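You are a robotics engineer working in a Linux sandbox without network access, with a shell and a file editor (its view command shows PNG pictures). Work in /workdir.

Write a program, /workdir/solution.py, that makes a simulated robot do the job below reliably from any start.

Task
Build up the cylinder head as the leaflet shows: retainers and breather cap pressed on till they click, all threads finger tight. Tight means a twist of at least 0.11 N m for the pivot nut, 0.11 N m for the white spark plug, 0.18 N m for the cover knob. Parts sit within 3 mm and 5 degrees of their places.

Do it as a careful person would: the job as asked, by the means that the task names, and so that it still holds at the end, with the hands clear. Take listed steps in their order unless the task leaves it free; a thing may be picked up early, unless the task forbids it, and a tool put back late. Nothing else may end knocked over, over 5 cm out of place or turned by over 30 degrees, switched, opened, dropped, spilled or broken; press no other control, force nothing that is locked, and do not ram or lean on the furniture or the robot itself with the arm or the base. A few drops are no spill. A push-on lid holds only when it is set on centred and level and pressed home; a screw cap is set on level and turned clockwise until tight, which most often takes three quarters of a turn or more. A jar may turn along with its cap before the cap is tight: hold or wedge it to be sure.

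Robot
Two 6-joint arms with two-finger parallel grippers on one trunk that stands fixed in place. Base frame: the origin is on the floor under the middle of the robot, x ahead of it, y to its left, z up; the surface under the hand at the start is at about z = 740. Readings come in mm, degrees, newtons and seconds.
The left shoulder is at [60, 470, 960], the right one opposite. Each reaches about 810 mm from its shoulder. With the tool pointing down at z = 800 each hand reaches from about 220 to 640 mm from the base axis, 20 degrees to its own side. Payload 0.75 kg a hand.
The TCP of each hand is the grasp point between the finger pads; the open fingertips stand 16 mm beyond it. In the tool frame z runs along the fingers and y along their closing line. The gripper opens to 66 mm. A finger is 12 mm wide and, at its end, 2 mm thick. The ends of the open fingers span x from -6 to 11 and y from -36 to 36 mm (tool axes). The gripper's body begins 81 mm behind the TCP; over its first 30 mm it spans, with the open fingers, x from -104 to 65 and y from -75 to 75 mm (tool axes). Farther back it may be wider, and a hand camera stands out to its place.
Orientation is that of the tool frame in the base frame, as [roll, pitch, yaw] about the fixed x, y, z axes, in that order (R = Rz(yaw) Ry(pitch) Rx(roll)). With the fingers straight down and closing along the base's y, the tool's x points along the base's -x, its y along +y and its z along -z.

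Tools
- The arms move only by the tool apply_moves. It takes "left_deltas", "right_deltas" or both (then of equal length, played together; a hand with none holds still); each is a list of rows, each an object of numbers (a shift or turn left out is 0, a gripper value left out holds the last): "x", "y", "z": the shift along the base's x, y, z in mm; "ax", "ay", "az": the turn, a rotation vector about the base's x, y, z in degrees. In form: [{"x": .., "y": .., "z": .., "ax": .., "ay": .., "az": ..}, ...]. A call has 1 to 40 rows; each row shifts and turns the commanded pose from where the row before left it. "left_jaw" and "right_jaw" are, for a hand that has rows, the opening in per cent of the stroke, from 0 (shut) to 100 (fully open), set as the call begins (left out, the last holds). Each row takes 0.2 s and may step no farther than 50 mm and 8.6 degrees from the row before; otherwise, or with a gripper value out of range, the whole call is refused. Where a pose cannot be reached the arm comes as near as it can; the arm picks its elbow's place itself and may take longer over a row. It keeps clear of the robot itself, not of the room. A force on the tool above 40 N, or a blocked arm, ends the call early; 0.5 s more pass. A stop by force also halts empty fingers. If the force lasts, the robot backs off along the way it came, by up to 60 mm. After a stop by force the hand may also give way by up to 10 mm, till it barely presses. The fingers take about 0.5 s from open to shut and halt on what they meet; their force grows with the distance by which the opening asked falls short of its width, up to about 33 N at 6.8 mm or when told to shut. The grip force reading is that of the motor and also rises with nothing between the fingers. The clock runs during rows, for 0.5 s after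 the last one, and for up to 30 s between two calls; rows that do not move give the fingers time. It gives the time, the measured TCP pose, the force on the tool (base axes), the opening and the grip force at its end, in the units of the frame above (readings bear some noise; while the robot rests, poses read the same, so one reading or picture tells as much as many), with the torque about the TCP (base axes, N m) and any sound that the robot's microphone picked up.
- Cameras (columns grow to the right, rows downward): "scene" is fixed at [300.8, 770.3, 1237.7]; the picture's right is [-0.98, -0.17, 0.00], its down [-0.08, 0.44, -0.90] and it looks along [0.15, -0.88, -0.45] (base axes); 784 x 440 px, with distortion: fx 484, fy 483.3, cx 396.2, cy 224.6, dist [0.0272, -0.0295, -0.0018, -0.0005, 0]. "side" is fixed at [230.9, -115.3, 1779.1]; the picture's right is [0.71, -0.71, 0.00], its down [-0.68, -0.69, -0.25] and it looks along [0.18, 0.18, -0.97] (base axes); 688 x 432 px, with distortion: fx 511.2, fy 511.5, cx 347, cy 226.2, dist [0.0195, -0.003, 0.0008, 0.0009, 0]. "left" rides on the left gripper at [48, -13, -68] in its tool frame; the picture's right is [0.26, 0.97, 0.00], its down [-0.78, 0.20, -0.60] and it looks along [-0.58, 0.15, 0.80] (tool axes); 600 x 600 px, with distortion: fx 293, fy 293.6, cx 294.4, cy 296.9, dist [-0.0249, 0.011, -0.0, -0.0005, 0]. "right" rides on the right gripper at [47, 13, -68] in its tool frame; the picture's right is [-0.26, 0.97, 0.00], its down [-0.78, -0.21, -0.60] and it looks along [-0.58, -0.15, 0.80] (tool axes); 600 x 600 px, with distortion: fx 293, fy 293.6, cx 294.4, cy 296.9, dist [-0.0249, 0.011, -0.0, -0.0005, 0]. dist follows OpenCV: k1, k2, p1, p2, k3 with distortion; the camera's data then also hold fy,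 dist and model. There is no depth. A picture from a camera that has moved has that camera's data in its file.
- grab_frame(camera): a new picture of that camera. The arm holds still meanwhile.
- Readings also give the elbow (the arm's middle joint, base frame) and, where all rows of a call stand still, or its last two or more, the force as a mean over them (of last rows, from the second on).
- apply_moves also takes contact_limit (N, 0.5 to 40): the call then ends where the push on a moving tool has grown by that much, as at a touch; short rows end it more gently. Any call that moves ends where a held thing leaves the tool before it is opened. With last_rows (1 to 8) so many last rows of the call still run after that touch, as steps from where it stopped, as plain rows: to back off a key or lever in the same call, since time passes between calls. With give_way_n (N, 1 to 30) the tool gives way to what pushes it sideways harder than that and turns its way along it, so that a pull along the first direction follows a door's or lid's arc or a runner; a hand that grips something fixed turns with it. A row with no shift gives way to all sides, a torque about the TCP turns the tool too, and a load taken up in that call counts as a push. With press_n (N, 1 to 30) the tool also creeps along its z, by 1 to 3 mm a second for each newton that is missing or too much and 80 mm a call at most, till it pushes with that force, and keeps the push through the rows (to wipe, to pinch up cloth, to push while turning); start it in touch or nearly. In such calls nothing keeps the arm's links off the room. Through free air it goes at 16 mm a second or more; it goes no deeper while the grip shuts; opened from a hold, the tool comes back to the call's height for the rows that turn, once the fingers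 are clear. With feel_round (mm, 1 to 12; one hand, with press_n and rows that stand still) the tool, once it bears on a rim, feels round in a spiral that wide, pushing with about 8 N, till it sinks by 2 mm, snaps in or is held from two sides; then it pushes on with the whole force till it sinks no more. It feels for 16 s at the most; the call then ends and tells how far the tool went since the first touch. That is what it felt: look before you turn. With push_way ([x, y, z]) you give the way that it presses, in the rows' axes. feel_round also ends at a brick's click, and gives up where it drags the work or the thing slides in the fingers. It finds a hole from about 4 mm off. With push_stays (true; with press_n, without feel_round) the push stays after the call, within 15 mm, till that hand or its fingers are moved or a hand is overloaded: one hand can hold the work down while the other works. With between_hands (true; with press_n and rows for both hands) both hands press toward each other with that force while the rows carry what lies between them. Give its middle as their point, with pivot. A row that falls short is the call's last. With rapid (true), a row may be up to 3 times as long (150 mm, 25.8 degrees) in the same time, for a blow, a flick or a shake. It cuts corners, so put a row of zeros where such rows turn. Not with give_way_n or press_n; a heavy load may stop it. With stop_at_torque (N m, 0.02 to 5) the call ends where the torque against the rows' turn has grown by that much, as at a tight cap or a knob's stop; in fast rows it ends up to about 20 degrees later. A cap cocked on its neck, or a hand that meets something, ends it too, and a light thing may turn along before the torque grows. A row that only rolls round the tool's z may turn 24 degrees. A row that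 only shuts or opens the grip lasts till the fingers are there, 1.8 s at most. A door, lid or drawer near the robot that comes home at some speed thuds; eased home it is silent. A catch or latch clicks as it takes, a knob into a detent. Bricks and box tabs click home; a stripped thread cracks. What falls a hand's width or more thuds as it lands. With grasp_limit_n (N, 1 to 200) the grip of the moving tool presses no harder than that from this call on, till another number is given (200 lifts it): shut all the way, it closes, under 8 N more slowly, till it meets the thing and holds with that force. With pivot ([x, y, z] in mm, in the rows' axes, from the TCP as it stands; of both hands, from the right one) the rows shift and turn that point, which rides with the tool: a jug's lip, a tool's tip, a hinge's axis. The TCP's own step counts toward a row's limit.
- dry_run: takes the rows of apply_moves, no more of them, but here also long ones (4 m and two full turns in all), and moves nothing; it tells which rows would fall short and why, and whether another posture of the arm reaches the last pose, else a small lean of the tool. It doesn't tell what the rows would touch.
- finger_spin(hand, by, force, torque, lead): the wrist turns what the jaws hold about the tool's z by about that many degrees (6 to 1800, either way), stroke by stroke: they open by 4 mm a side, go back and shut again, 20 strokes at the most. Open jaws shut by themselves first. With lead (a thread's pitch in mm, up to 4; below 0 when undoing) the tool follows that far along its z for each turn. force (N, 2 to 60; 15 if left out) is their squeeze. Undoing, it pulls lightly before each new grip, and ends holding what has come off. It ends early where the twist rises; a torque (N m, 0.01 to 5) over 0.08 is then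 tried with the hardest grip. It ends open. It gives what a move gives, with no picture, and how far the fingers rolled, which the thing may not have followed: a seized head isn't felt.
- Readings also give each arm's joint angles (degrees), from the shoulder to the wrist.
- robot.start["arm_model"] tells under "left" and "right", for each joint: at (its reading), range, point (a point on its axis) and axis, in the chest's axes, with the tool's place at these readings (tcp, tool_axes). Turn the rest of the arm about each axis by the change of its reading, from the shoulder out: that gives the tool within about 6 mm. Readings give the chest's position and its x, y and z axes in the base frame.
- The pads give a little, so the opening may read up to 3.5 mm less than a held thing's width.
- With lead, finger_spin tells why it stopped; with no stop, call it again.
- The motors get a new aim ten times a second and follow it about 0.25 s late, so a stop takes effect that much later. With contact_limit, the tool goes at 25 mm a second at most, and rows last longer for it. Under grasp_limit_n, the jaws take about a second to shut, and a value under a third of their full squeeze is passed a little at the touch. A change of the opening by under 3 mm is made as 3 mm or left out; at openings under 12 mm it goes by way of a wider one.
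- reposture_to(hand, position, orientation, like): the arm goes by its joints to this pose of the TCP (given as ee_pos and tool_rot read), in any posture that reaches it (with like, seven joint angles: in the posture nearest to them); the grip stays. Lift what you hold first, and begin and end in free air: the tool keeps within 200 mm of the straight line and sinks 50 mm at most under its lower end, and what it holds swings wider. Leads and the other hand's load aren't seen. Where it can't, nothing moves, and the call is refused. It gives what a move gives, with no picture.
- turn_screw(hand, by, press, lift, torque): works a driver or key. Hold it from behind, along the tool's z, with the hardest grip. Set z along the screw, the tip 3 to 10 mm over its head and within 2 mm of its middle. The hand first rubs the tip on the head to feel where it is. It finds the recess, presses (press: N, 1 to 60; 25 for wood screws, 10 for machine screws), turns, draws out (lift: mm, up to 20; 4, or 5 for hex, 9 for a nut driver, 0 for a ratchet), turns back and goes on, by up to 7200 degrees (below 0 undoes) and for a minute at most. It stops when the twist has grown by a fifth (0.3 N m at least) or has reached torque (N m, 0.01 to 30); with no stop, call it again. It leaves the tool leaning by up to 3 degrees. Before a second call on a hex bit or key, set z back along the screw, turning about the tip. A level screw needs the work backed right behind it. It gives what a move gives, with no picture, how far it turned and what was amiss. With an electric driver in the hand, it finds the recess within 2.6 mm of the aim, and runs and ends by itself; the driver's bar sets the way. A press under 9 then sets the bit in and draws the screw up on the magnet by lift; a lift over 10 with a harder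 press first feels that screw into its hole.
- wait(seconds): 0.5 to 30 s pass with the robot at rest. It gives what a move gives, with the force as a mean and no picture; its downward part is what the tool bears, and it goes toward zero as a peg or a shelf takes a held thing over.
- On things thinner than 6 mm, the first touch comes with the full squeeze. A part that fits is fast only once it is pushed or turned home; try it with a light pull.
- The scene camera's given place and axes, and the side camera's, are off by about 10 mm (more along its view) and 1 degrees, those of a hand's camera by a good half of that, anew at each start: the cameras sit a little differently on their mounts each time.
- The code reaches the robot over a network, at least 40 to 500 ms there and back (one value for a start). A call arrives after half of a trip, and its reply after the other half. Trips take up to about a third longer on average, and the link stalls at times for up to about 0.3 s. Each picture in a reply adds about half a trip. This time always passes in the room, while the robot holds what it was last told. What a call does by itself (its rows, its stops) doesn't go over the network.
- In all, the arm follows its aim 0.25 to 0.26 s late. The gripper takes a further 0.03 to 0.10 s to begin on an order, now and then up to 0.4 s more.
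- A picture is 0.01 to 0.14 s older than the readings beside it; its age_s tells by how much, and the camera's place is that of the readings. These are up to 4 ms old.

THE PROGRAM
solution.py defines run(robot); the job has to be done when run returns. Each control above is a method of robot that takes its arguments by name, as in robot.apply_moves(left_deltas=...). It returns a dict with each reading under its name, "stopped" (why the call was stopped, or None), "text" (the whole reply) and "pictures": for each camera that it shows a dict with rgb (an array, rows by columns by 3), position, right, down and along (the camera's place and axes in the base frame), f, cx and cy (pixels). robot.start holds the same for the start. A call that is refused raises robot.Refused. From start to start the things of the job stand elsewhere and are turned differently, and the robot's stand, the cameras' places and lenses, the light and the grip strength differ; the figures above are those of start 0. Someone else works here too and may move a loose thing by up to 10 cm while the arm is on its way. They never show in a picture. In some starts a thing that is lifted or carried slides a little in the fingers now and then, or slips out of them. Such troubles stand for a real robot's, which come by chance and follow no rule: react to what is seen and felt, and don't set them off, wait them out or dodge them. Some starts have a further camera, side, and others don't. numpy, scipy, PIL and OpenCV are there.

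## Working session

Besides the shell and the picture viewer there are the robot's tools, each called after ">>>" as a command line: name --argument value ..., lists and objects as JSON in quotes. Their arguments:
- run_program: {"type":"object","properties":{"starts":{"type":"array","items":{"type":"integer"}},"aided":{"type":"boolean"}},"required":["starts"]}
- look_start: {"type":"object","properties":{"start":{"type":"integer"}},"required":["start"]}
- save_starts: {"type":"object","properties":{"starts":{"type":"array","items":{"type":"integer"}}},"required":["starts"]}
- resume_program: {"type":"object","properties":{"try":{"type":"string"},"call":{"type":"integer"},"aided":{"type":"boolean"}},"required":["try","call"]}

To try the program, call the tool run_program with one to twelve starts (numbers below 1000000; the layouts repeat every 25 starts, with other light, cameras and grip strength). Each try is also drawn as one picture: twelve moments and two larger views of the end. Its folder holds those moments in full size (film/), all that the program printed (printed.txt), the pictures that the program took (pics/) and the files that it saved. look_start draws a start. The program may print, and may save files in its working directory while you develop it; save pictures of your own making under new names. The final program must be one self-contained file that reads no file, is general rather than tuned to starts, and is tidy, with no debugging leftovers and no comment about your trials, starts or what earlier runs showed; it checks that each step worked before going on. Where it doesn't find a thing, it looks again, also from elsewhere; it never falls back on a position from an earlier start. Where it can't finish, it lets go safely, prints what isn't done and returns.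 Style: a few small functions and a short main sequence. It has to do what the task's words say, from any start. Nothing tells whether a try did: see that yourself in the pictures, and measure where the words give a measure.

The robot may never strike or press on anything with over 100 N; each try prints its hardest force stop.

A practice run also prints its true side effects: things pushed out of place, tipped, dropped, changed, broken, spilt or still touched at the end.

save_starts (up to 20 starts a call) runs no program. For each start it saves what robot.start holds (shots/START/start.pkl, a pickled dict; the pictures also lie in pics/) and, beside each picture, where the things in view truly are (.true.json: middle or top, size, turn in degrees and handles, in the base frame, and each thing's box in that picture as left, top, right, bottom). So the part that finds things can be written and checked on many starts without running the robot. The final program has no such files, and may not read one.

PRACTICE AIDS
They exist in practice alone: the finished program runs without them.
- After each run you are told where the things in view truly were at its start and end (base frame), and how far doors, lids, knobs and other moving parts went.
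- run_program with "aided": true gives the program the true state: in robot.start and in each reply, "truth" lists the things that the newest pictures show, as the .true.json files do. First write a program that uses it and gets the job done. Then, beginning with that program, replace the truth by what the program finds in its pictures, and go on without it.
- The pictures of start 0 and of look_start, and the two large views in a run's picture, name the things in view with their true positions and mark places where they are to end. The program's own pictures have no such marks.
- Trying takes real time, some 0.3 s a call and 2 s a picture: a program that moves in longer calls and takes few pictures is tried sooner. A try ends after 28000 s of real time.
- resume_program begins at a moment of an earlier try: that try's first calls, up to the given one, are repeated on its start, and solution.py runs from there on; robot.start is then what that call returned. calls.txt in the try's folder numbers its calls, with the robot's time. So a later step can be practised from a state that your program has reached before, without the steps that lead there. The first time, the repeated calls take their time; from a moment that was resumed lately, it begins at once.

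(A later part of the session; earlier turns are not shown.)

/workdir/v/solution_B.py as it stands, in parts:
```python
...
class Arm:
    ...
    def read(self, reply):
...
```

>>> run_program --starts '[226,228,231,233,235,238,241,243,245,249]' --aided false

```text
start 226: the program ran to its end; ended at 1728 s after 1141 calls; force stops 0; side effects: none; picture: runs/034_start226/film.png
truly, at the start (base frame, mm): valve spring middle [342.0, -79.0, 761.0], turned -61.0 degrees; push rod middle [535.0, 0.0, 797.0], turned -90.0 degrees; rocker arm middle [480.0, 33.0, 757.0], turned -19.0 degrees; valve spring middle [383.0, 8.0, 761.0], turned 124.0 degrees; push rod middle [535.0, 50.0, 797.0], turned -90.0 degrees; rocker arm middle [574.0, -28.0, 757.0], turned -156.0 degrees; cork gasket middle [380.0, -315.0, 760.0], turned -90.0 degrees; rocker cover middle [503.0, -463.0, 783.0], turned 162.0 degrees; spring retainer middle [348.0, -178.0, 754.0], turned -79.0 degrees; pivot nut middle [416.0, 175.0, 757.0], turned -73.0 degrees; spring retainer middle [472.0, -38.0, 754.0], turned 139.0 degrees; pivot nut middle [360.0, 220.0, 750.0], turned -87.0 degrees; white spark plug middle [514.0, -264.0, 761.0], turned -52.0 degrees; cover knob middle [581.0, -227.0, 755.0], turned -4.0 degrees; breather cap middle [454.0, -262.0, 759.0], turned -102.0 degrees; cylinder head middle [455.0, -150.0, 824.0], turned -90.0 degrees
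truly, at the end (base frame, mm): valve spring middle [444.0, -177.0, 857.0], turned -90.0 degrees; push rod middle [490.0, -137.0, 835.0], turned -27.0 degrees; valve spring middle [444.0, -137.0, 857.0], turned 102.0 degrees; push rod middle [490.0, -177.0, 835.0], turned -53.0 degrees; rocker arm middle [468.0, -137.0, 885.0], turned -90.0 degrees; cork gasket middle [466.0, -157.0, 850.0], turned -90.0 degrees; rocker cover middle [466.0, -157.0, 885.0], turned -90.0 degrees; spring retainer middle [444.0, -137.0, 872.0], turned -76.0 degrees; pivot nut middle [466.0, -137.0, 895.0], turned -12.0 degrees; spring retainer middle [444.0, -177.0, 872.0], turned 115.0 degrees; pivot nut middle [466.0, -177.0, 895.0], turned -170.0 degrees; white spark plug middle [394.0, -157.0, 870.0], turned 59.0 degrees; cover knob middle [466.0, -157.0, 898.0], turned 60.0 degrees; breather cap middle [494.0, -157.0, 920.0], turned 170.0 degrees; cylinder head middle [448.0, -157.0, 824.0], turned -90.0 degrees; engine job board middle [420.0, -155.0, 760.0], turned -90.0 degrees
spring retainer: the spring retainer does not sit right
rocker arm: the rocker arm is not under the hand
rocker arm: the rocker arm is not under the hand
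rocker arm: the rocker arm is not under the hand
rocker arm: the rocker arm is not under the hand
rocker arm: the rocker arm is not under the hand
rocker arm: the rocker arm is not under the hand
rocker arm: the rocker arm is not under the hand
rocker arm: the rocker arm is not under the hand
rocker arm: the rocker arm is not under the hand
rocker arm: the rocker arm is not under the hand
rocker arm: the rocker arm is not under the hand
rocker arm: the rocker arm is not under the hand
rocker arm: the rocker arm is not under the hand
rocker arm: the rocker arm is not under the hand
rocker arm: the rocker arm is not under the hand
rocker arm: the rocker arm is not under the hand
rocker arm: the rocker arm is not under the hand
rocker cover: the rocker cover does not lie as was thought
The head is built up.

start 228: the program ran to its end; ended at 1647 s after 922 calls; force stops 0; side effects: none; picture: runs/034_start228/film.png
truly, at the start (base frame, mm): valve spring middle [290.0, 207.0, 761.0], turned 69.0 degrees; push rod middle [485.0, 250.0, 797.0], turned -90.0 degrees; rocker arm middle [533.0, 294.0, 756.0], turned -118.0 degrees; valve spring middle [275.0, 22.0, 761.0], turned -178.0 degrees; push rod middle [485.0, 300.0, 797.0], turned -90.0 degrees; rocker arm middle [371.0, 252.0, 757.0], turned -163.0 degrees; cork gasket middle [330.0, -65.0, 760.0], turned -90.0 degrees; rocker cover middle [338.0, -186.0, 783.0], turned 1.0 degrees; spring retainer middle [258.0, 97.0, 754.0], turned 1.0 degrees; pivot nut middle [375.0, 358.0, 757.0], turned 20.0 degrees; spring retainer middle [452.0, 244.0, 754.0], turned -170.0 degrees; pivot nut middle [462.0, 412.0, 757.0], turned 70.0 degrees; white spark plug middle [541.0, -4.0, 751.0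], turned -5.0 degrees; cover knob middle [536.0, -147.0, 753.0], turned -127.0 degrees; breather cap middle [553.0, 64.0, 749.0], turned -3.0 degrees; cylinder head middle [405.0, 100.0, 824.0], turned -90.0 degrees
truly, at the end (base frame, mm): valve spring middle [366.0, 146.0, 857.0], turned 114.0 degrees; push rod middle [412.0, 148.0, 835.0], turned -100.0 degrees; rocker arm middle [391.0, 106.0, 885.0], turned -88.0 degrees; valve spring middle [367.0, 105.0, 857.0], turned -157.0 degrees; push rod middle [414.0, 108.0, 835.0], turned -115.0 degrees; rocker arm middle [390.0, 146.0, 885.0], turned -89.0 degrees; cork gasket middle [389.0, 127.0, 850.0], turned -88.0 degrees; rocker cover middle [389.0, 126.0, 885.0], turned -88.0 degrees; spring retainer middle [368.0, 106.0, 872.0], turned 4.0 degrees; pivot nut middle [388.0, 147.0, 895.0], turned -23.0 degrees; spring retainer middle [366.0, 146.0, 872.0], turned 179.0 degrees; white spark plug middle [317.0, 124.0, 870.0], turned 92.0 degrees; cover knob middle [389.0, 127.0, 898.0], turned 158.0 degrees; breather cap middle [417.0, 127.0, 920.0], turned 36.0 degrees; cylinder head middle [371.0, 126.0, 824.0], turned -88.0 degrees; blue t-shirt middle [626.0, -417.0, 790.0], its own corners (two of the hem, then the upper outer ends) [[669.0, -318.0, 746.0], [650.0, -350.0, 745.0], [586.0, -320.0, 774.0], [601.0, -320.0, 748.0]], the middle of its top edge [605.0, -475.0, 822.0], 12% lying open
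rocker arm: no hand can take the rocker arm
gasket: the gasket does not sit right
The head is built up.

start 231: the program ran to its end; ended at 1941 s after 1068 calls; force stops 0; side effects: none; picture: runs/034_start231/film.png
truly, at the start (base frame, mm): valve spring middle [308.0, -74.0, 761.0], turned -48.0 degrees; push rod middle [535.0, 0.0, 797.0], turned -90.0 degrees; rocker arm middle [302.0, -129.0, 757.0], turned 38.0 degrees; valve spring middle [302.0, -197.0, 761.0], turned 3.0 degrees; push rod middle [535.0, 50.0, 797.0], turned -90.0 degrees; rocker arm middle [492.0, 2.0, 757.0], turned 178.0 degrees; cork gasket middle [380.0, -315.0, 760.0], turned -90.0 degrees; rocker cover middle [432.0, -504.0, 783.0], turned 125.0 degrees; spring retainer middle [380.0, -10.0, 754.0], turned -123.0 degrees; pivot nut middle [444.0, 152.0, 757.0], turned 34.0 degrees; spring retainer middle [585.0, -57.0, 750.0], turned -154.0 degrees; pivot nut middle [347.0, 173.0, 757.0], turned 26.0 degrees; white spark plug middle [594.0, -272.0, 753.0], turned -91.0 degrees; cover knob middle [577.0, -362.0, 753.0], turned -145.0 degrees; breather cap middle [612.0, -194.0, 749.0], turned 111.0 degrees; cylinder head middle [455.0, -150.0, 824.0], turned -90.0 degrees
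truly, at the end (base frame, mm): valve spring middle [427.0, -189.0, 857.0], turned -75.0 degrees; push rod middle [474.0, -151.0, 835.0], turned -136.0 degrees; rocker arm middle [451.0, -149.0, 885.0], turned -93.0 degrees; valve spring middle [427.0, -149.0, 857.0], turned -37.0 degrees; push rod middle [473.0, -190.0, 835.0], turned -37.0 degrees; rocker arm middle [450.0, -190.0, 885.0], turned -90.0 degrees; cork gasket middle [449.0, -170.0, 850.0], turned 88.0 degrees; rocker cover middle [449.0, -170.0, 885.0], turned -92.0 degrees; spring retainer middle [426.0, -189.0, 872.0], turned -169.0 degrees; spring retainer middle [427.0, -149.0, 872.0], turned 162.0 degrees; pivot nut middle [448.0, -190.0, 895.0], turned 2.0 degrees; white spark plug middle [377.0, -168.0, 870.0], turned -30.0 degrees; cover knob middle [449.0, -170.0, 898.0], turned -86.0 degrees; breather cap middle [477.0, -170.0, 920.0], turned 102.0 degrees; cylinder head middle [431.0, -169.0, 824.0], turned -92.0 degrees; engine job board middle [402.0, -167.0, 760.0], turned -91.0 degrees
spring retainer: the fingers did not close on the spring retainer
pivot nut: the pivot nut does not go in
The head is built up.

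start 233: the program ran to its end; ended at 2032 s after 1111 calls; force stops 0; side effects: none; picture: runs/034_start233/film.png
truly, at the start (base frame, mm): valve spring middle [295.0, 100.0, 761.0], turned 135.0 degrees; push rod middle [535.0, 100.0, 797.0], turned -90.0 degrees; rocker arm middle [589.0, 47.0, 754.0], turned 45.0 degrees; valve spring middle [388.0, 86.0, 761.0], turned 115.0 degrees; push rod middle [535.0, 150.0, 797.0], turned -90.0 degrees; rocker arm middle [397.0, 134.0, 757.0], turned 92.0 degrees; cork gasket middle [380.0, -215.0, 760.0], turned -90.0 degrees; rocker cover middle [420.0, -395.0, 783.0], turned -25.0 degrees; spring retainer middle [342.0, -105.0, 754.0], turned 134.0 degrees; pivot nut middle [333.0, 296.0, 757.0], turned 54.0 degrees; spring retainer middle [570.0, 120.0, 754.0], turned -110.0 degrees; pivot nut middle [362.0, 189.0, 757.0], turned 89.0 degrees; white spark plug middle [498.0, -193.0, 763.0], turned -10.0 degrees; cover knob middle [569.0, -275.0, 753.0], turned 166.0 degrees; breather cap middle [603.0, -135.0, 749.0], turned 155.0 degrees; cylinder head middle [455.0, -50.0, 824.0], turned -90.0 degrees
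truly, at the end (base frame, mm): valve spring middle [451.0, -68.0, 857.0], turned 34.0 degrees; push rod middle [497.0, -29.0, 835.0], turned -49.0 degrees; rocker arm middle [475.0, -68.0, 885.0], turned -91.0 degrees; valve spring middle [451.0, -28.0, 857.0], turned 93.0 degrees; push rod middle [497.0, -69.0, 835.0], turned -33.0 degrees; rocker arm middle [475.0, -28.0, 885.0], turned -90.0 degrees; cork gasket middle [473.0, -49.0, 850.0], turned -90.0 degrees; rocker cover middle [473.0, -49.0, 885.0], turned -90.0 degrees; spring retainer middle [451.0, -29.0, 872.0], turned 118.0 degrees; pivot nut middle [473.0, -29.0, 895.0], turned 116.0 degrees; spring retainer middle [451.0, -69.0, 872.0], turned -155.0 degrees; pivot nut middle [473.0, -69.0, 895.0], turned -12.0 degrees; white spark plug middle [401.0, -48.0, 870.0], turned 62.0 degrees; cover knob middle [473.0, -49.0, 898.0], turned -125.0 degrees; breather cap middle [501.0, -49.0, 920.0], turned -83.0 degrees
spring retainer: the fingers do not get round the spring retainer
spark plug: the fingers did not close on the spark plug
The head is built up.

start 235: the program ran to its end; ended at 3071 s after 1492 calls; force stops 0; side effects: none; picture: runs/034_start235/film.png
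truly, at the start (base frame, mm): valve spring middle [348.0, 126.0, 761.0], turned -17.0 degrees; push rod middle [535.0, 100.0, 797.0], turned -90.0 degrees; rocker arm middle [322.0, -47.0, 757.0], turned -141.0 degrees; valve spring middle [574.0, 94.0, 761.0], turned 75.0 degrees; push rod middle [535.0, 150.0, 797.0], turned -90.0 degrees; rocker arm middle [447.0, 169.0, 757.0], turned -149.0 degrees; cork gasket middle [380.0, -215.0, 760.0], turned -90.0 degrees; rocker cover middle [431.0, -381.0, 783.0], turned 127.0 degrees; spring retainer middle [455.0, 82.0, 754.0], turned 50.0 degrees; pivot nut middle [303.0, 291.0, 757.0], turned -61.0 degrees; spring retainer middle [308.0, -139.0, 754.0], turned 18.0 degrees; pivot nut middle [345.0, 240.0, 757.0], turned 163.0 degrees; white spark plug middle [696.0, -319.0, 750.0], turned 59.0 degrees; cover knob middle [635.0, -27.0, 749.0], turned -165.0 degrees; breather cap middle [457.0, -184.0, 759.0], turned -96.0 degrees; cylinder head middle [455.0, -50.0, 824.0], turned -90.0 degrees
truly, at the end (base frame, mm): valve spring middle [438.0, -12.0, 857.0], turned -50.0 degrees; push rod middle [483.0, -13.0, 835.0], turned -57.0 degrees; rocker arm middle [461.0, -13.0, 885.0], turned -93.0 degrees; valve spring middle [437.0, -52.0, 857.0], turned 26.0 degrees; push rod middle [483.0, -53.0, 835.0], turned -56.0 degrees; rocker arm middle [460.0, -53.0, 885.0], turned -93.0 degrees; cork gasket middle [459.0, -33.0, 850.0], turned -91.0 degrees; rocker cover middle [459.0, -33.0, 885.0], turned -92.0 degrees; spring retainer middle [436.0, -52.0, 872.0], turned 79.0 degrees; pivot nut middle [458.0, -53.0, 895.0], turned -11.0 degrees; pivot nut middle [459.0, -13.0, 895.0], turned 40.0 degrees;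 white spark plug middle [387.0, -31.0, 870.0], turned -151.0 degrees; cover knob middle [490.0, -33.0, 922.0], turned 43.0 degrees; breather cap middle [442.0, -166.0, 760.0], turned -96.0 degrees
rocker arm: no hand can take the rocker arm
cover knob: the cover knob does not lie as was thought
cover knob: the cover knob does not lie as was thought
cover knob: the cover knob does not sit right
cover knob: the cover knob does not lie as was thought
cover knob: the cover knob does not lie as was thought
cover knob: the cover knob does not lie as was thought
cover knob: the cover knob is not to be seen
cover knob: the cover knob does not lie as was thought
cover knob: no hand can take the cover knob
cover knob: the cover knob does not lie as was thought
cover knob: the cover knob is not to be seen
cover knob: the cover knob is not to be seen
cover knob: the cover knob is not to be seen
cover knob: the cover knob is not to be seen
cover knob: no hand can take the cover knob
cover knob: the cover knob does not lie as was thought
cover knob: the cover knob does not lie as was thought
Not done: cover knob, breather cap

start 238: the program ran to its end; ended at 2087 s after 1134 calls; force stops 0; side effects: none; picture: runs/034_start238/film.png
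truly, at the start (base frame, mm): valve spring middle [301.0, 190.0, 761.0], turned -31.0 degrees; push rod middle [535.0, 200.0, 797.0], turned -90.0 degrees; rocker arm middle [319.0, 79.0, 757.0], turned -129.0 degrees; valve spring middle [481.0, 214.0, 761.0], turned -46.0 degrees; push rod middle [535.0, 250.0, 797.0], turned -90.0 degrees; rocker arm middle [459.0, 250.0, 757.0], turned -90.0 degrees; cork gasket middle [380.0, -115.0, 760.0], turned -90.0 degrees; rocker cover middle [393.0, -263.0, 783.0], turned 140.0 degrees; spring retainer middle [572.0, 192.0, 754.0], turned -140.0 degrees; pivot nut middle [353.0, 367.0, 757.0], turned -179.0 degrees; spring retainer middle [412.0, 206.0, 754.0], turned -126.0 degrees; pivot nut middle [419.0, 442.0, 747.0], turned -144.0 degrees; white spark plug middle [607.0, -124.0, 750.0], turned -27.0 degrees; cover knob middle [620.0, 83.0, 749.0], turned -6.0 degrees; breather cap middle [480.0, -165.0, 759.0], turned 167.0 degrees; cylinder head middle [455.0, 50.0, 824.0], turned -90.0 degrees
truly, at the end (base frame, mm): valve spring middle [447.0, 72.0, 857.0], turned -8.0 degrees; push rod middle [493.0, 72.0, 835.0], turned -124.0 degrees; rocker arm middle [472.0, 72.0, 885.0], turned -88.0 degrees; valve spring middle [447.0, 33.0, 857.0], turned -97.0 degrees; push rod middle [493.0, 33.0, 835.0], turned -135.0 degrees; rocker arm middle [471.0, 33.0, 885.0], turned -89.0 degrees; cork gasket middle [470.0, 53.0, 850.0], turned -90.0 degrees; rocker cover middle [470.0, 53.0, 885.0], turned -90.0 degrees; spring retainer middle [447.0, 33.0, 872.0], turned -153.0 degrees; pivot nut middle [469.0, 73.0, 895.0], turned 69.0 degrees; spring retainer middle [447.0, 73.0, 872.0], turned -125.0 degrees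; pivot nut middle [469.0, 33.0, 895.0], turned -39.0 degrees; white spark plug middle [397.0, 53.0, 870.0], turned 16.0 degrees; cover knob middle [469.0, 53.0, 898.0], turned -81.0 degrees; breather cap middle [498.0, 53.0, 920.0], turned -66.0 degrees; blue t-shirt middle [676.0, -466.0, 790.0], its own corners (two of the hem, then the upper outer ends) [[719.0, -367.0, 746.0], [701.0, -399.0, 745.0], [637.0, -369.0, 774.0], [651.0, -369.0, 748.0]], the middle of its top edge [655.0, -525.0, 822.0], 12% lying open
pivot nut: the pivot nut does not go in
pivot nut: stopped in row 4 (left hand): the held thing left the tool; the commanded pose is now the measured one
The head is built up.

start 241: the program ran to its end; ended at 2335 s after 1284 calls; force stops 0; side effects: none; picture: runs/034_start241/film.png
truly, at the start (base frame, mm): valve spring middle [317.0, 37.0, 761.0], turned -137.0 degrees; push rod middle [535.0, 100.0, 797.0], turned -90.0 degrees; rocker arm middle [587.0, 133.0, 755.0], turned -55.0 degrees; valve spring middle [310.0, -21.0, 761.0], turned -108.0 degrees; push rod middle [535.0, 150.0, 797.0], turned -90.0 degrees; rocker arm middle [383.0, 161.0, 757.0], turned -2.0 degrees; cork gasket middle [380.0, -215.0, 760.0], turned -90.0 degrees; rocker cover middle [575.0, -334.0, 783.0], turned 179.0 degrees; spring retainer middle [417.0, 105.0, 754.0], turned 83.0 degrees; pivot nut middle [443.0, 262.0, 757.0], turned 133.0 degrees; spring retainer middle [535.0, 63.0, 754.0], turned 172.0 degrees; pivot nut middle [346.0, 307.0, 757.0], turned 67.0 degrees; white spark plug middle [503.0, -240.0, 761.0], turned 162.0 degrees; cover knob middle [589.0, -137.0, 755.0], turned -51.0 degrees; breather cap middle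 [483.0, -185.0, 759.0], turned -92.0 degrees; cylinder head middle [455.0, -50.0, 824.0], turned -90.0 degrees
truly, at the end (base frame, mm): valve spring middle [425.0, -5.0, 857.0], turned -148.0 degrees; rocker arm middle [451.0, -44.0, 885.0], turned -89.0 degrees; valve spring middle [427.0, -45.0, 857.0], turned -132.0 degrees; rocker arm middle [448.0, -5.0, 885.0], turned -90.0 degrees; cork gasket middle [448.0, -24.0, 850.0], turned -87.0 degrees; rocker cover middle [448.0, -24.0, 885.0], turned -87.0 degrees; spring retainer middle [425.0, -6.0, 872.0], turned 149.0 degrees; pivot nut middle [447.0, -4.0, 895.0], turned -40.0 degrees; spring retainer middle [427.0, -45.0, 872.0], turned 53.0 degrees; pivot nut middle [449.0, -44.0, 895.0], turned 121.0 degrees; white spark plug middle [376.0, -28.0, 870.0], turned -161.0 degrees; cover knob middle [448.0, -24.0, 898.0], turned -85.0 degrees; breather cap middle [476.0, -23.0, 920.0], turned -169.0 degrees
rocker arm: the rocker arm is not under the hand
rocker arm: the rocker arm is not under the hand
rocker arm: the rocker arm is not under the hand
rocker arm: the rocker arm is not under the hand
rocker arm: the rocker arm is not under the hand
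rocker arm: the fingers did not close on the rocker arm
rocker arm: the rocker arm does not lie as was thought
spark plug: the fingers did not close on the spark plug
spark plug: the fingers did not close on the spark plug
spark plug: the fingers did not close on the spark plug
The head is built up.

start 243: the program ran to its end; ended at 2458 s after 759 calls; force stops 0; side effects: none; picture: runs/034_start243/film.png
truly, at the start (base frame, mm): valve spring middle [356.0, 159.0, 761.0], turned -161.0 degrees; push rod middle [535.0, 150.0, 797.0], turned -90.0 degrees; rocker arm middle [381.0, 211.0, 757.0], turned 135.0 degrees; valve spring middle [410.0, 110.0, 761.0], turned -21.0 degrees; push rod middle [535.0, 200.0, 797.0], turned -90.0 degrees; rocker arm middle [599.0, 192.0, 749.0], turned -84.0 degrees; cork gasket middle [380.0, -165.0, 760.0], turned -90.0 degrees; rocker cover middle [405.0, -346.0, 783.0], turned 174.0 degrees; spring retainer middle [289.0, 15.0, 754.0], turned 50.0 degrees; pivot nut middle [429.0, 352.0, 757.0], turned -164.0 degrees; spring retainer middle [584.0, 108.0, 750.0], turned -71.0 degrees; pivot nut middle [495.0, 246.0, 757.0], turned 148.0 degrees; white spark plug middle [497.0, -218.0, 761.0], turned 156.0 degrees; cover knob middle [564.0, 24.0, 760.0], turned -29.0 degrees; breather cap middle [572.0, -183.0, 759.0], turned 150.0 degrees; cylinder head middle [455.0, 0.0, 824.0], turned -90.0 degrees
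truly, at the end (base frame, mm): valve spring middle [429.0, 8.0, 857.0], turned 123.0 degrees; push rod middle [519.0, 174.0, 797.0], turned -92.0 degrees; rocker arm middle [369.0, 241.0, 757.0], turned 132.0 degrees; valve spring middle [430.0, 47.0, 857.0], turned 33.0 degrees; push rod middle [521.0, 224.0, 797.0], turned -93.0 degrees; rocker arm middle [599.0, 192.0, 749.0], turned -84.0 degrees; cork gasket middle [351.0, -133.0, 760.0], turned -92.0 degrees; rocker cover middle [369.0, -314.0, 783.0], turned 171.0 degrees; spring retainer middle [431.0, 48.0, 872.0], turned 64.0 degrees; pivot nut middle [422.0, 381.0, 757.0], turned -167.0 degrees; spring retainer middle [455.0, 332.0, 760.0], turned -32.0 degrees; pivot nut middle [484.0, 272.0, 757.0], turned 145.0 degrees; white spark plug middle [466.0, -192.0, 761.0], turned 154.0 degrees; cover knob middle [579.0, 9.0, 749.0], turned -74.0 degrees; breather cap middle [545.0, -162.0, 759.0], turned -26.0 degrees; blue t-shirt middle [676.0, -516.0, 790.0], its own corners (two of the hem, then the upper outer ends) [[719.0, -417.0, 746.0], [701.0, -449.0, 745.0], [637.0, -419.0, 774.0], [651.0, -419.0, 748.0]], the middle of its top edge [655.0, -575.0, 822.0], 12% lying open
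spring retainer: the spring retainer does not lie as was thought
spring retainer: the spring retainer does not lie as was thought
spring retainer: the spring retainer does not lie as was thought
spring retainer: the spring retainer does not lie as was thought
spring retainer: the spring retainer is not to be seen
spring retainer: the spring retainer is not to be seen
spring retainer: no hand can take the spring retainer
spring retainer: the spring retainer is not to be seen
spring retainer: the spring retainer is not to be seen
spring retainer: no hand can take the spring retainer
spring retainer: the spring retainer is not to be seen
spring retainer: no hand can take the spring retainer
spring retainer: the spring retainer does not lie as was thought
spring retainer: the spring retainer is not to be seen
spring retainer: the spring retainer does not lie as was thought
spring retainer: no hand can take the spring retainer
spring retainer: no hand can take the spring retainer
spring retainer: the spring retainer does not lie as was thought
spring retainer: no hand can take the spring retainer
Not done: spring retainer, push rod, push rod, rocker arm, rocker arm, pivot nut, pivot nut, spark plug, gasket, rocker cover, cover knob, breather cap

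start 245: the program ran to its end; ended at 1536 s after 787 calls; force stops 0; side effects: none; picture: runs/034_start245/film.png
truly, at the start (base frame, mm): valve spring middle [340.0, -113.0, 761.0], turned 81.0 degrees; push rod middle [535.0, -50.0, 797.0], turned -90.0 degrees; rocker arm middle [306.0, -197.0, 757.0], turned -8.0 degrees; valve spring middle [330.0, 0.0, 761.0], turned -90.0 degrees; push rod middle [535.0, 0.0, 797.0], turned -90.0 degrees; rocker arm middle [348.0, -192.0, 757.0], turned 11.0 degrees; cork gasket middle [380.0, -365.0, 760.0], turned -90.0 degrees; rocker cover middle [393.0, -489.0, 783.0], turned -104.0 degrees; spring retainer middle [470.0, -71.0, 754.0], turned -48.0 degrees; pivot nut middle [537.0, 70.0, 757.0], turned -40.0 degrees; spring retainer middle [417.0, -47.0, 754.0], turned 55.0 degrees; pivot nut middle [446.0, 53.0, 757.0], turned 61.0 degrees; white spark plug middle [611.0, -342.0, 751.0], turned -86.0 degrees; cover knob middle [632.0, -296.0, 749.0], turned -115.0 degrees; breather cap middle [499.0, -336.0, 760.0], turned -156.0 degrees; cylinder head middle [455.0, -200.0, 824.0], turned -90.0 degrees
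truly, at the end (base frame, mm): valve spring middle [449.0, -182.0, 857.0], turned 73.0 degrees; push rod middle [496.0, -182.0, 835.0], turned -115.0 degrees; rocker arm middle [474.0, -222.0, 885.0], turned -89.0 degrees; valve spring middle [450.0, -222.0, 857.0], turned -118.0 degrees; push rod middle [495.0, -223.0, 835.0], turned -131.0 degrees; rocker arm middle [473.0, -182.0, 885.0], turned -91.0 degrees; cork gasket middle [471.0, -202.0, 850.0], turned 90.0 degrees; rocker cover middle [471.0, -202.0, 885.0], turned -90.0 degrees; spring retainer middle [450.0, -182.0, 872.0], turned -108.0 degrees; pivot nut middle [472.0, -182.0, 895.0], turned -143.0 degrees; spring retainer middle [449.0, -222.0, 872.0], turned 39.0 degrees; pivot nut middle [471.0, -222.0, 895.0], turned 25.0 degrees; white spark plug middle [399.0, -202.0, 870.0], turned -150.0 degrees; cover knob middle [471.0, -202.0, 898.0], turned -92.0 degrees; breather cap middle [499.0, -202.0, 920.0], turned -56.0 degrees; cylinder head middle [454.0, -202.0, 824.0], turned -90.0 degrees
The head is built up.

start 249: the program ran to its end; ended at 1553 s after 910 calls; force stops 0; side effects: none; picture: runs/034_start249/film.png
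truly, at the start (base frame, mm): valve spring middle [327.0, -50.0, 761.0], turned -39.0 degrees; push rod middle [535.0, 0.0, 797.0], turned -90.0 degrees; rocker arm middle [491.0, -25.0, 757.0], turned 44.0 degrees; valve spring middle [609.0, 35.0, 749.0], turned -95.0 degrees; push rod middle [535.0, 50.0, 797.0], turned -90.0 degrees; rocker arm middle [468.0, 52.0, 757.0], turned 69.0 degrees; cork gasket middle [380.0, -315.0, 760.0], turned -90.0 degrees; rocker cover middle [506.0, -466.0, 783.0], turned 75.0 degrees; spring retainer middle [327.0, -130.0, 754.0], turned -116.0 degrees; pivot nut middle [541.0, 155.0, 757.0], turned -5.0 degrees; spring retainer middle [390.0, 50.0, 754.0], turned -90.0 degrees; pivot nut middle [305.0, 235.0, 748.0], turned 1.0 degrees; white spark plug middle [495.0, -260.0, 761.0], turned 88.0 degrees; cover knob middle [621.0, -281.0, 749.0], turned 13.0 degrees; breather cap middle [575.0, -328.0, 759.0], turned -127.0 degrees; cylinder head middle [455.0, -150.0, 824.0], turned -90.0 degrees
truly, at the end (base frame, mm): valve spring middle [421.0, -157.0, 857.0], turned -36.0 degrees; push rod middle [467.0, -157.0, 835.0], turned -114.0 degrees; valve spring middle [422.0, -197.0, 857.0], turned -151.0 degrees; push rod middle [467.0, -196.0, 835.0], turned -111.0 degrees; rocker arm middle [445.0, -157.0, 885.0], turned -90.0 degrees; cork gasket middle [443.0, -177.0, 850.0], turned -90.0 degrees; rocker cover middle [443.0, -177.0, 885.0], turned -90.0 degrees; spring retainer middle [421.0, -197.0, 872.0], turned -132.0 degrees; pivot nut middle [443.0, -157.0, 895.0], turned -69.0 degrees; spring retainer middle [421.0, -157.0, 872.0], turned -107.0 degrees; pivot nut middle [443.0, -197.0, 895.0], turned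 113.0 degrees; white spark plug middle [371.0, -177.0, 870.0], turned 19.0 degrees; cover knob middle [443.0, -177.0, 898.0], turned 42.0 degrees; breather cap middle [471.0, -177.0, 920.0], turned -34.0 degrees; cylinder head middle [425.0, -177.0, 824.0], turned -90.0 degrees; engine job board middle [396.0, -178.0, 760.0], turned -90.0 degrees
valve spring: the valve spring does not lie as was thought
pivot nut: the pivot nut does not lie as was thought
The head is built up.
```

```bash
cd /workdir; cmp solution.py v/solution_B.py && echo "solution.py is version B"; python3 -c "import ast;ast.parse(open('solution.py').read());print('parses')"; for s in 235 243; do echo "== $s"; ls runs/034_start$s | head; tail -n 25 runs/034_start$s/printed.txt; done
```

```text
solution.py is version B
parses
== 235
calls.txt
film
film.png
pics
printed.txt
solution.py
rocker arm: no hand can take the rocker arm
cover knob: the cover knob does not lie as was thought
cover knob: the cover knob does not lie as was thought
cover knob: the cover knob does not sit right
cover knob: the cover knob does not lie as was thought
cover knob: the cover knob does not lie as was thought
cover knob: the cover knob does not lie as was thought
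cover knob: the cover knob is not to be seen
cover knob: the cover knob does not lie as was thought
cover knob: no hand can take the cover knob
cover knob: the cover knob does not lie as was thought
cover knob: the cover knob is not to be seen
cover knob: the cover knob is not to be seen
cover knob: the cover knob is not to be seen
cover knob: the cover knob is not to be seen
cover knob: no hand can take the cover knob
cover knob: the cover knob does not lie as was thought
cover knob: the cover knob does not lie as was thought
Not done: cover knob, breather cap
== 243
calls.txt
film
film.png
pics
printed.txt
solution.py
spring retainer: the spring retainer does not lie as was thought
spring retainer: the spring retainer does not lie as was thought
spring retainer: the spring retainer does not lie as was thought
spring retainer: the spring retainer does not lie as was thought
spring retainer: the spring retainer is not to be seen
spring retainer: the spring retainer is not to be seen
spring retainer: no hand can take the spring retainer
spring retainer: the spring retainer is not to be seen
spring retainer: the spring retainer is not to be seen
spring retainer: no hand can take the spring retainer
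spring retainer: the spring retainer is not to be seen
spring retainer: no hand can take the spring retainer
spring retainer: the spring retainer does not lie as was thought
spring retainer: the spring retainer is not to be seen
spring retainer: the spring retainer does not lie as was thought
spring retainer: no hand can take the spring retainer
spring retainer: no hand can take the spring retainer
spring retainer: the spring retainer does not lie as was thought
spring retainer: no hand can take the spring retainer
Not done: spring retainer, push rod, push rod, rocker arm, rocker arm, pivot nut, pivot nut, spark plug, gasket, rocker cover, cover knob, breather cap
```

View /workdir/runs/034_start235/film.png

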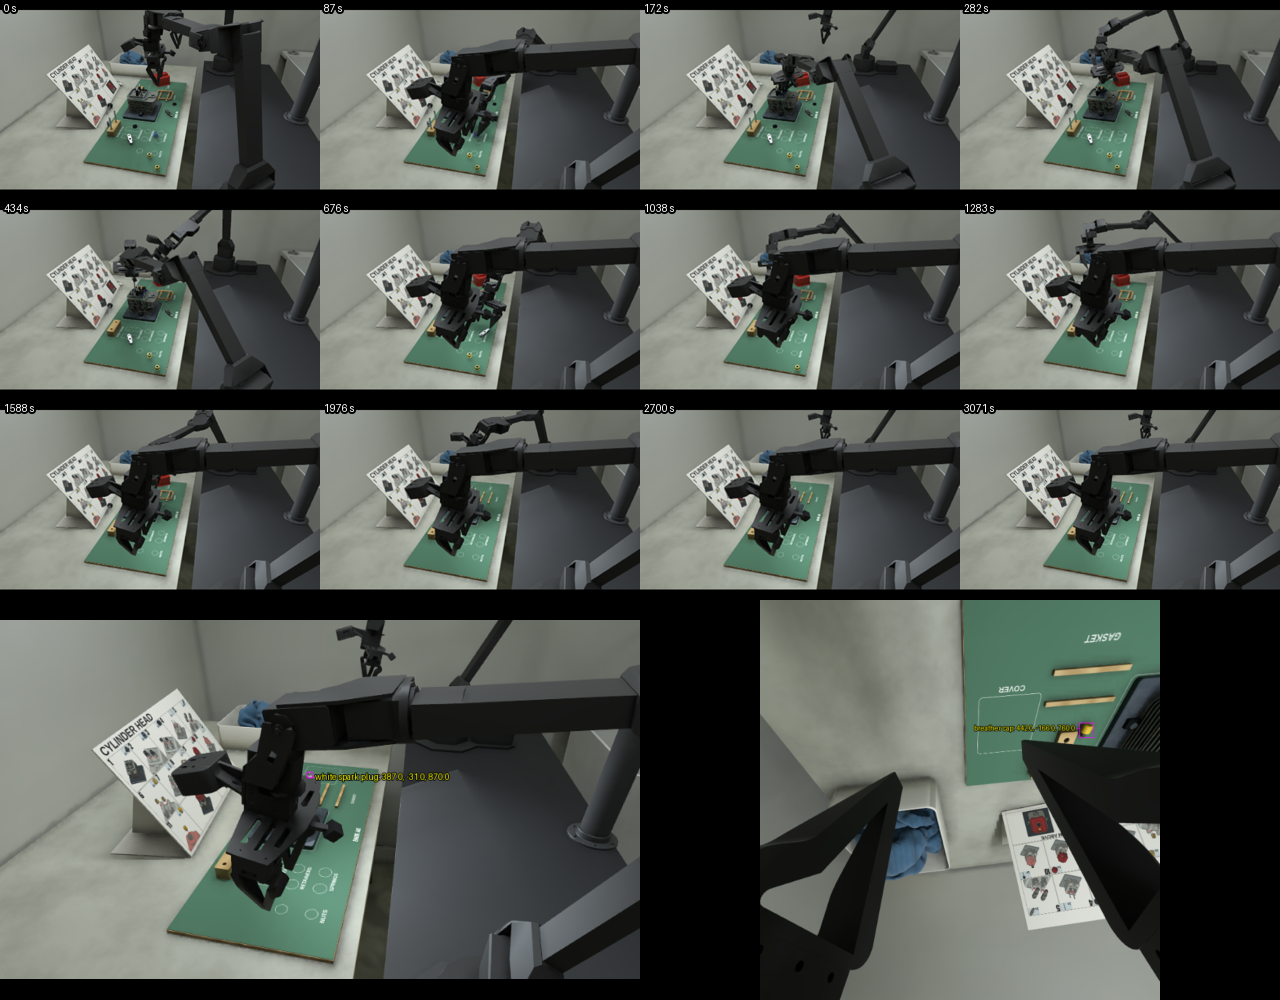

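View /workdir/runs/034_start243/film.png

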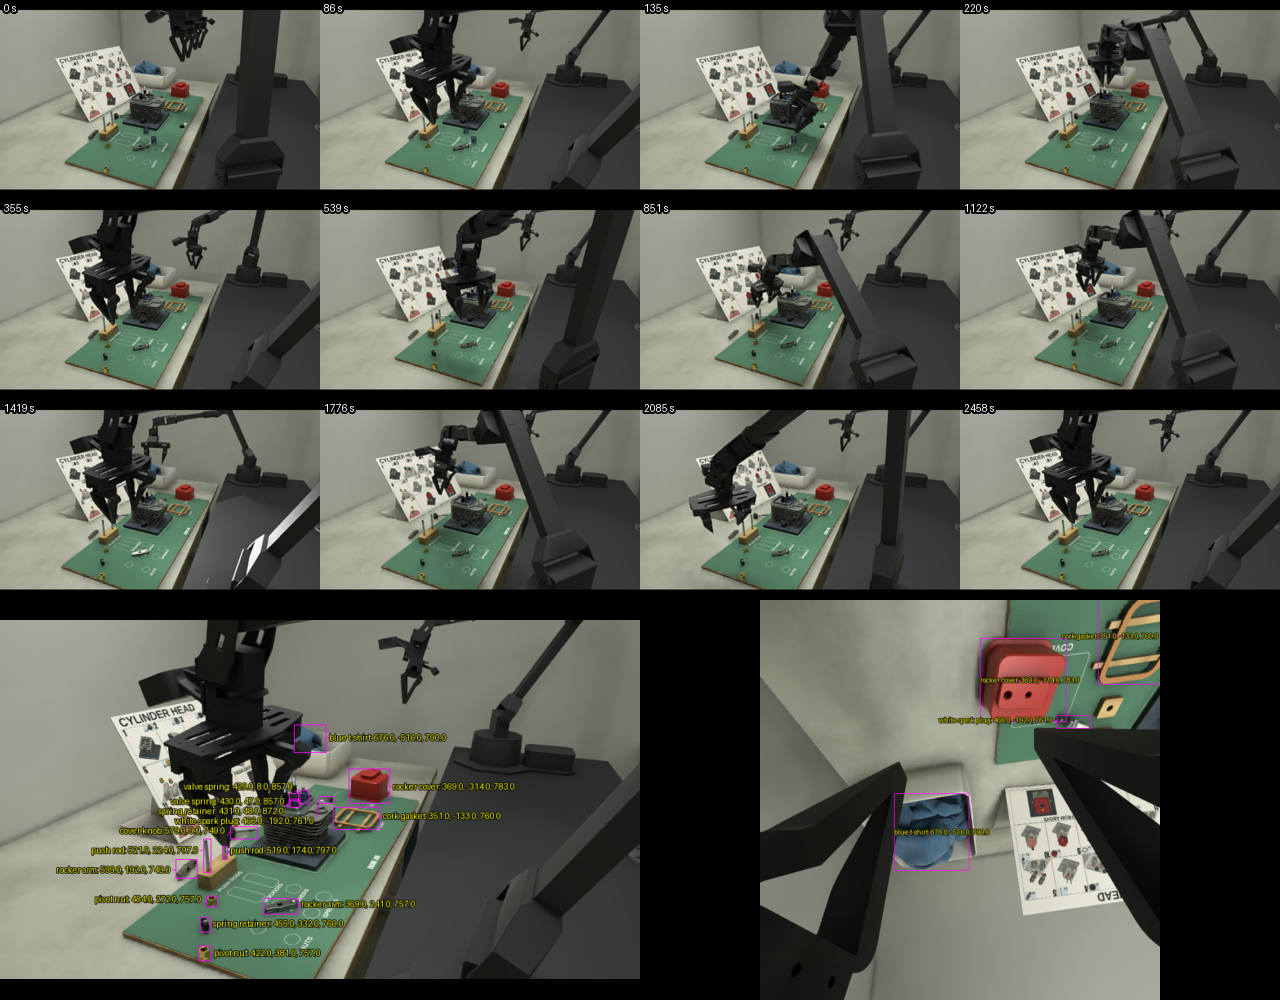

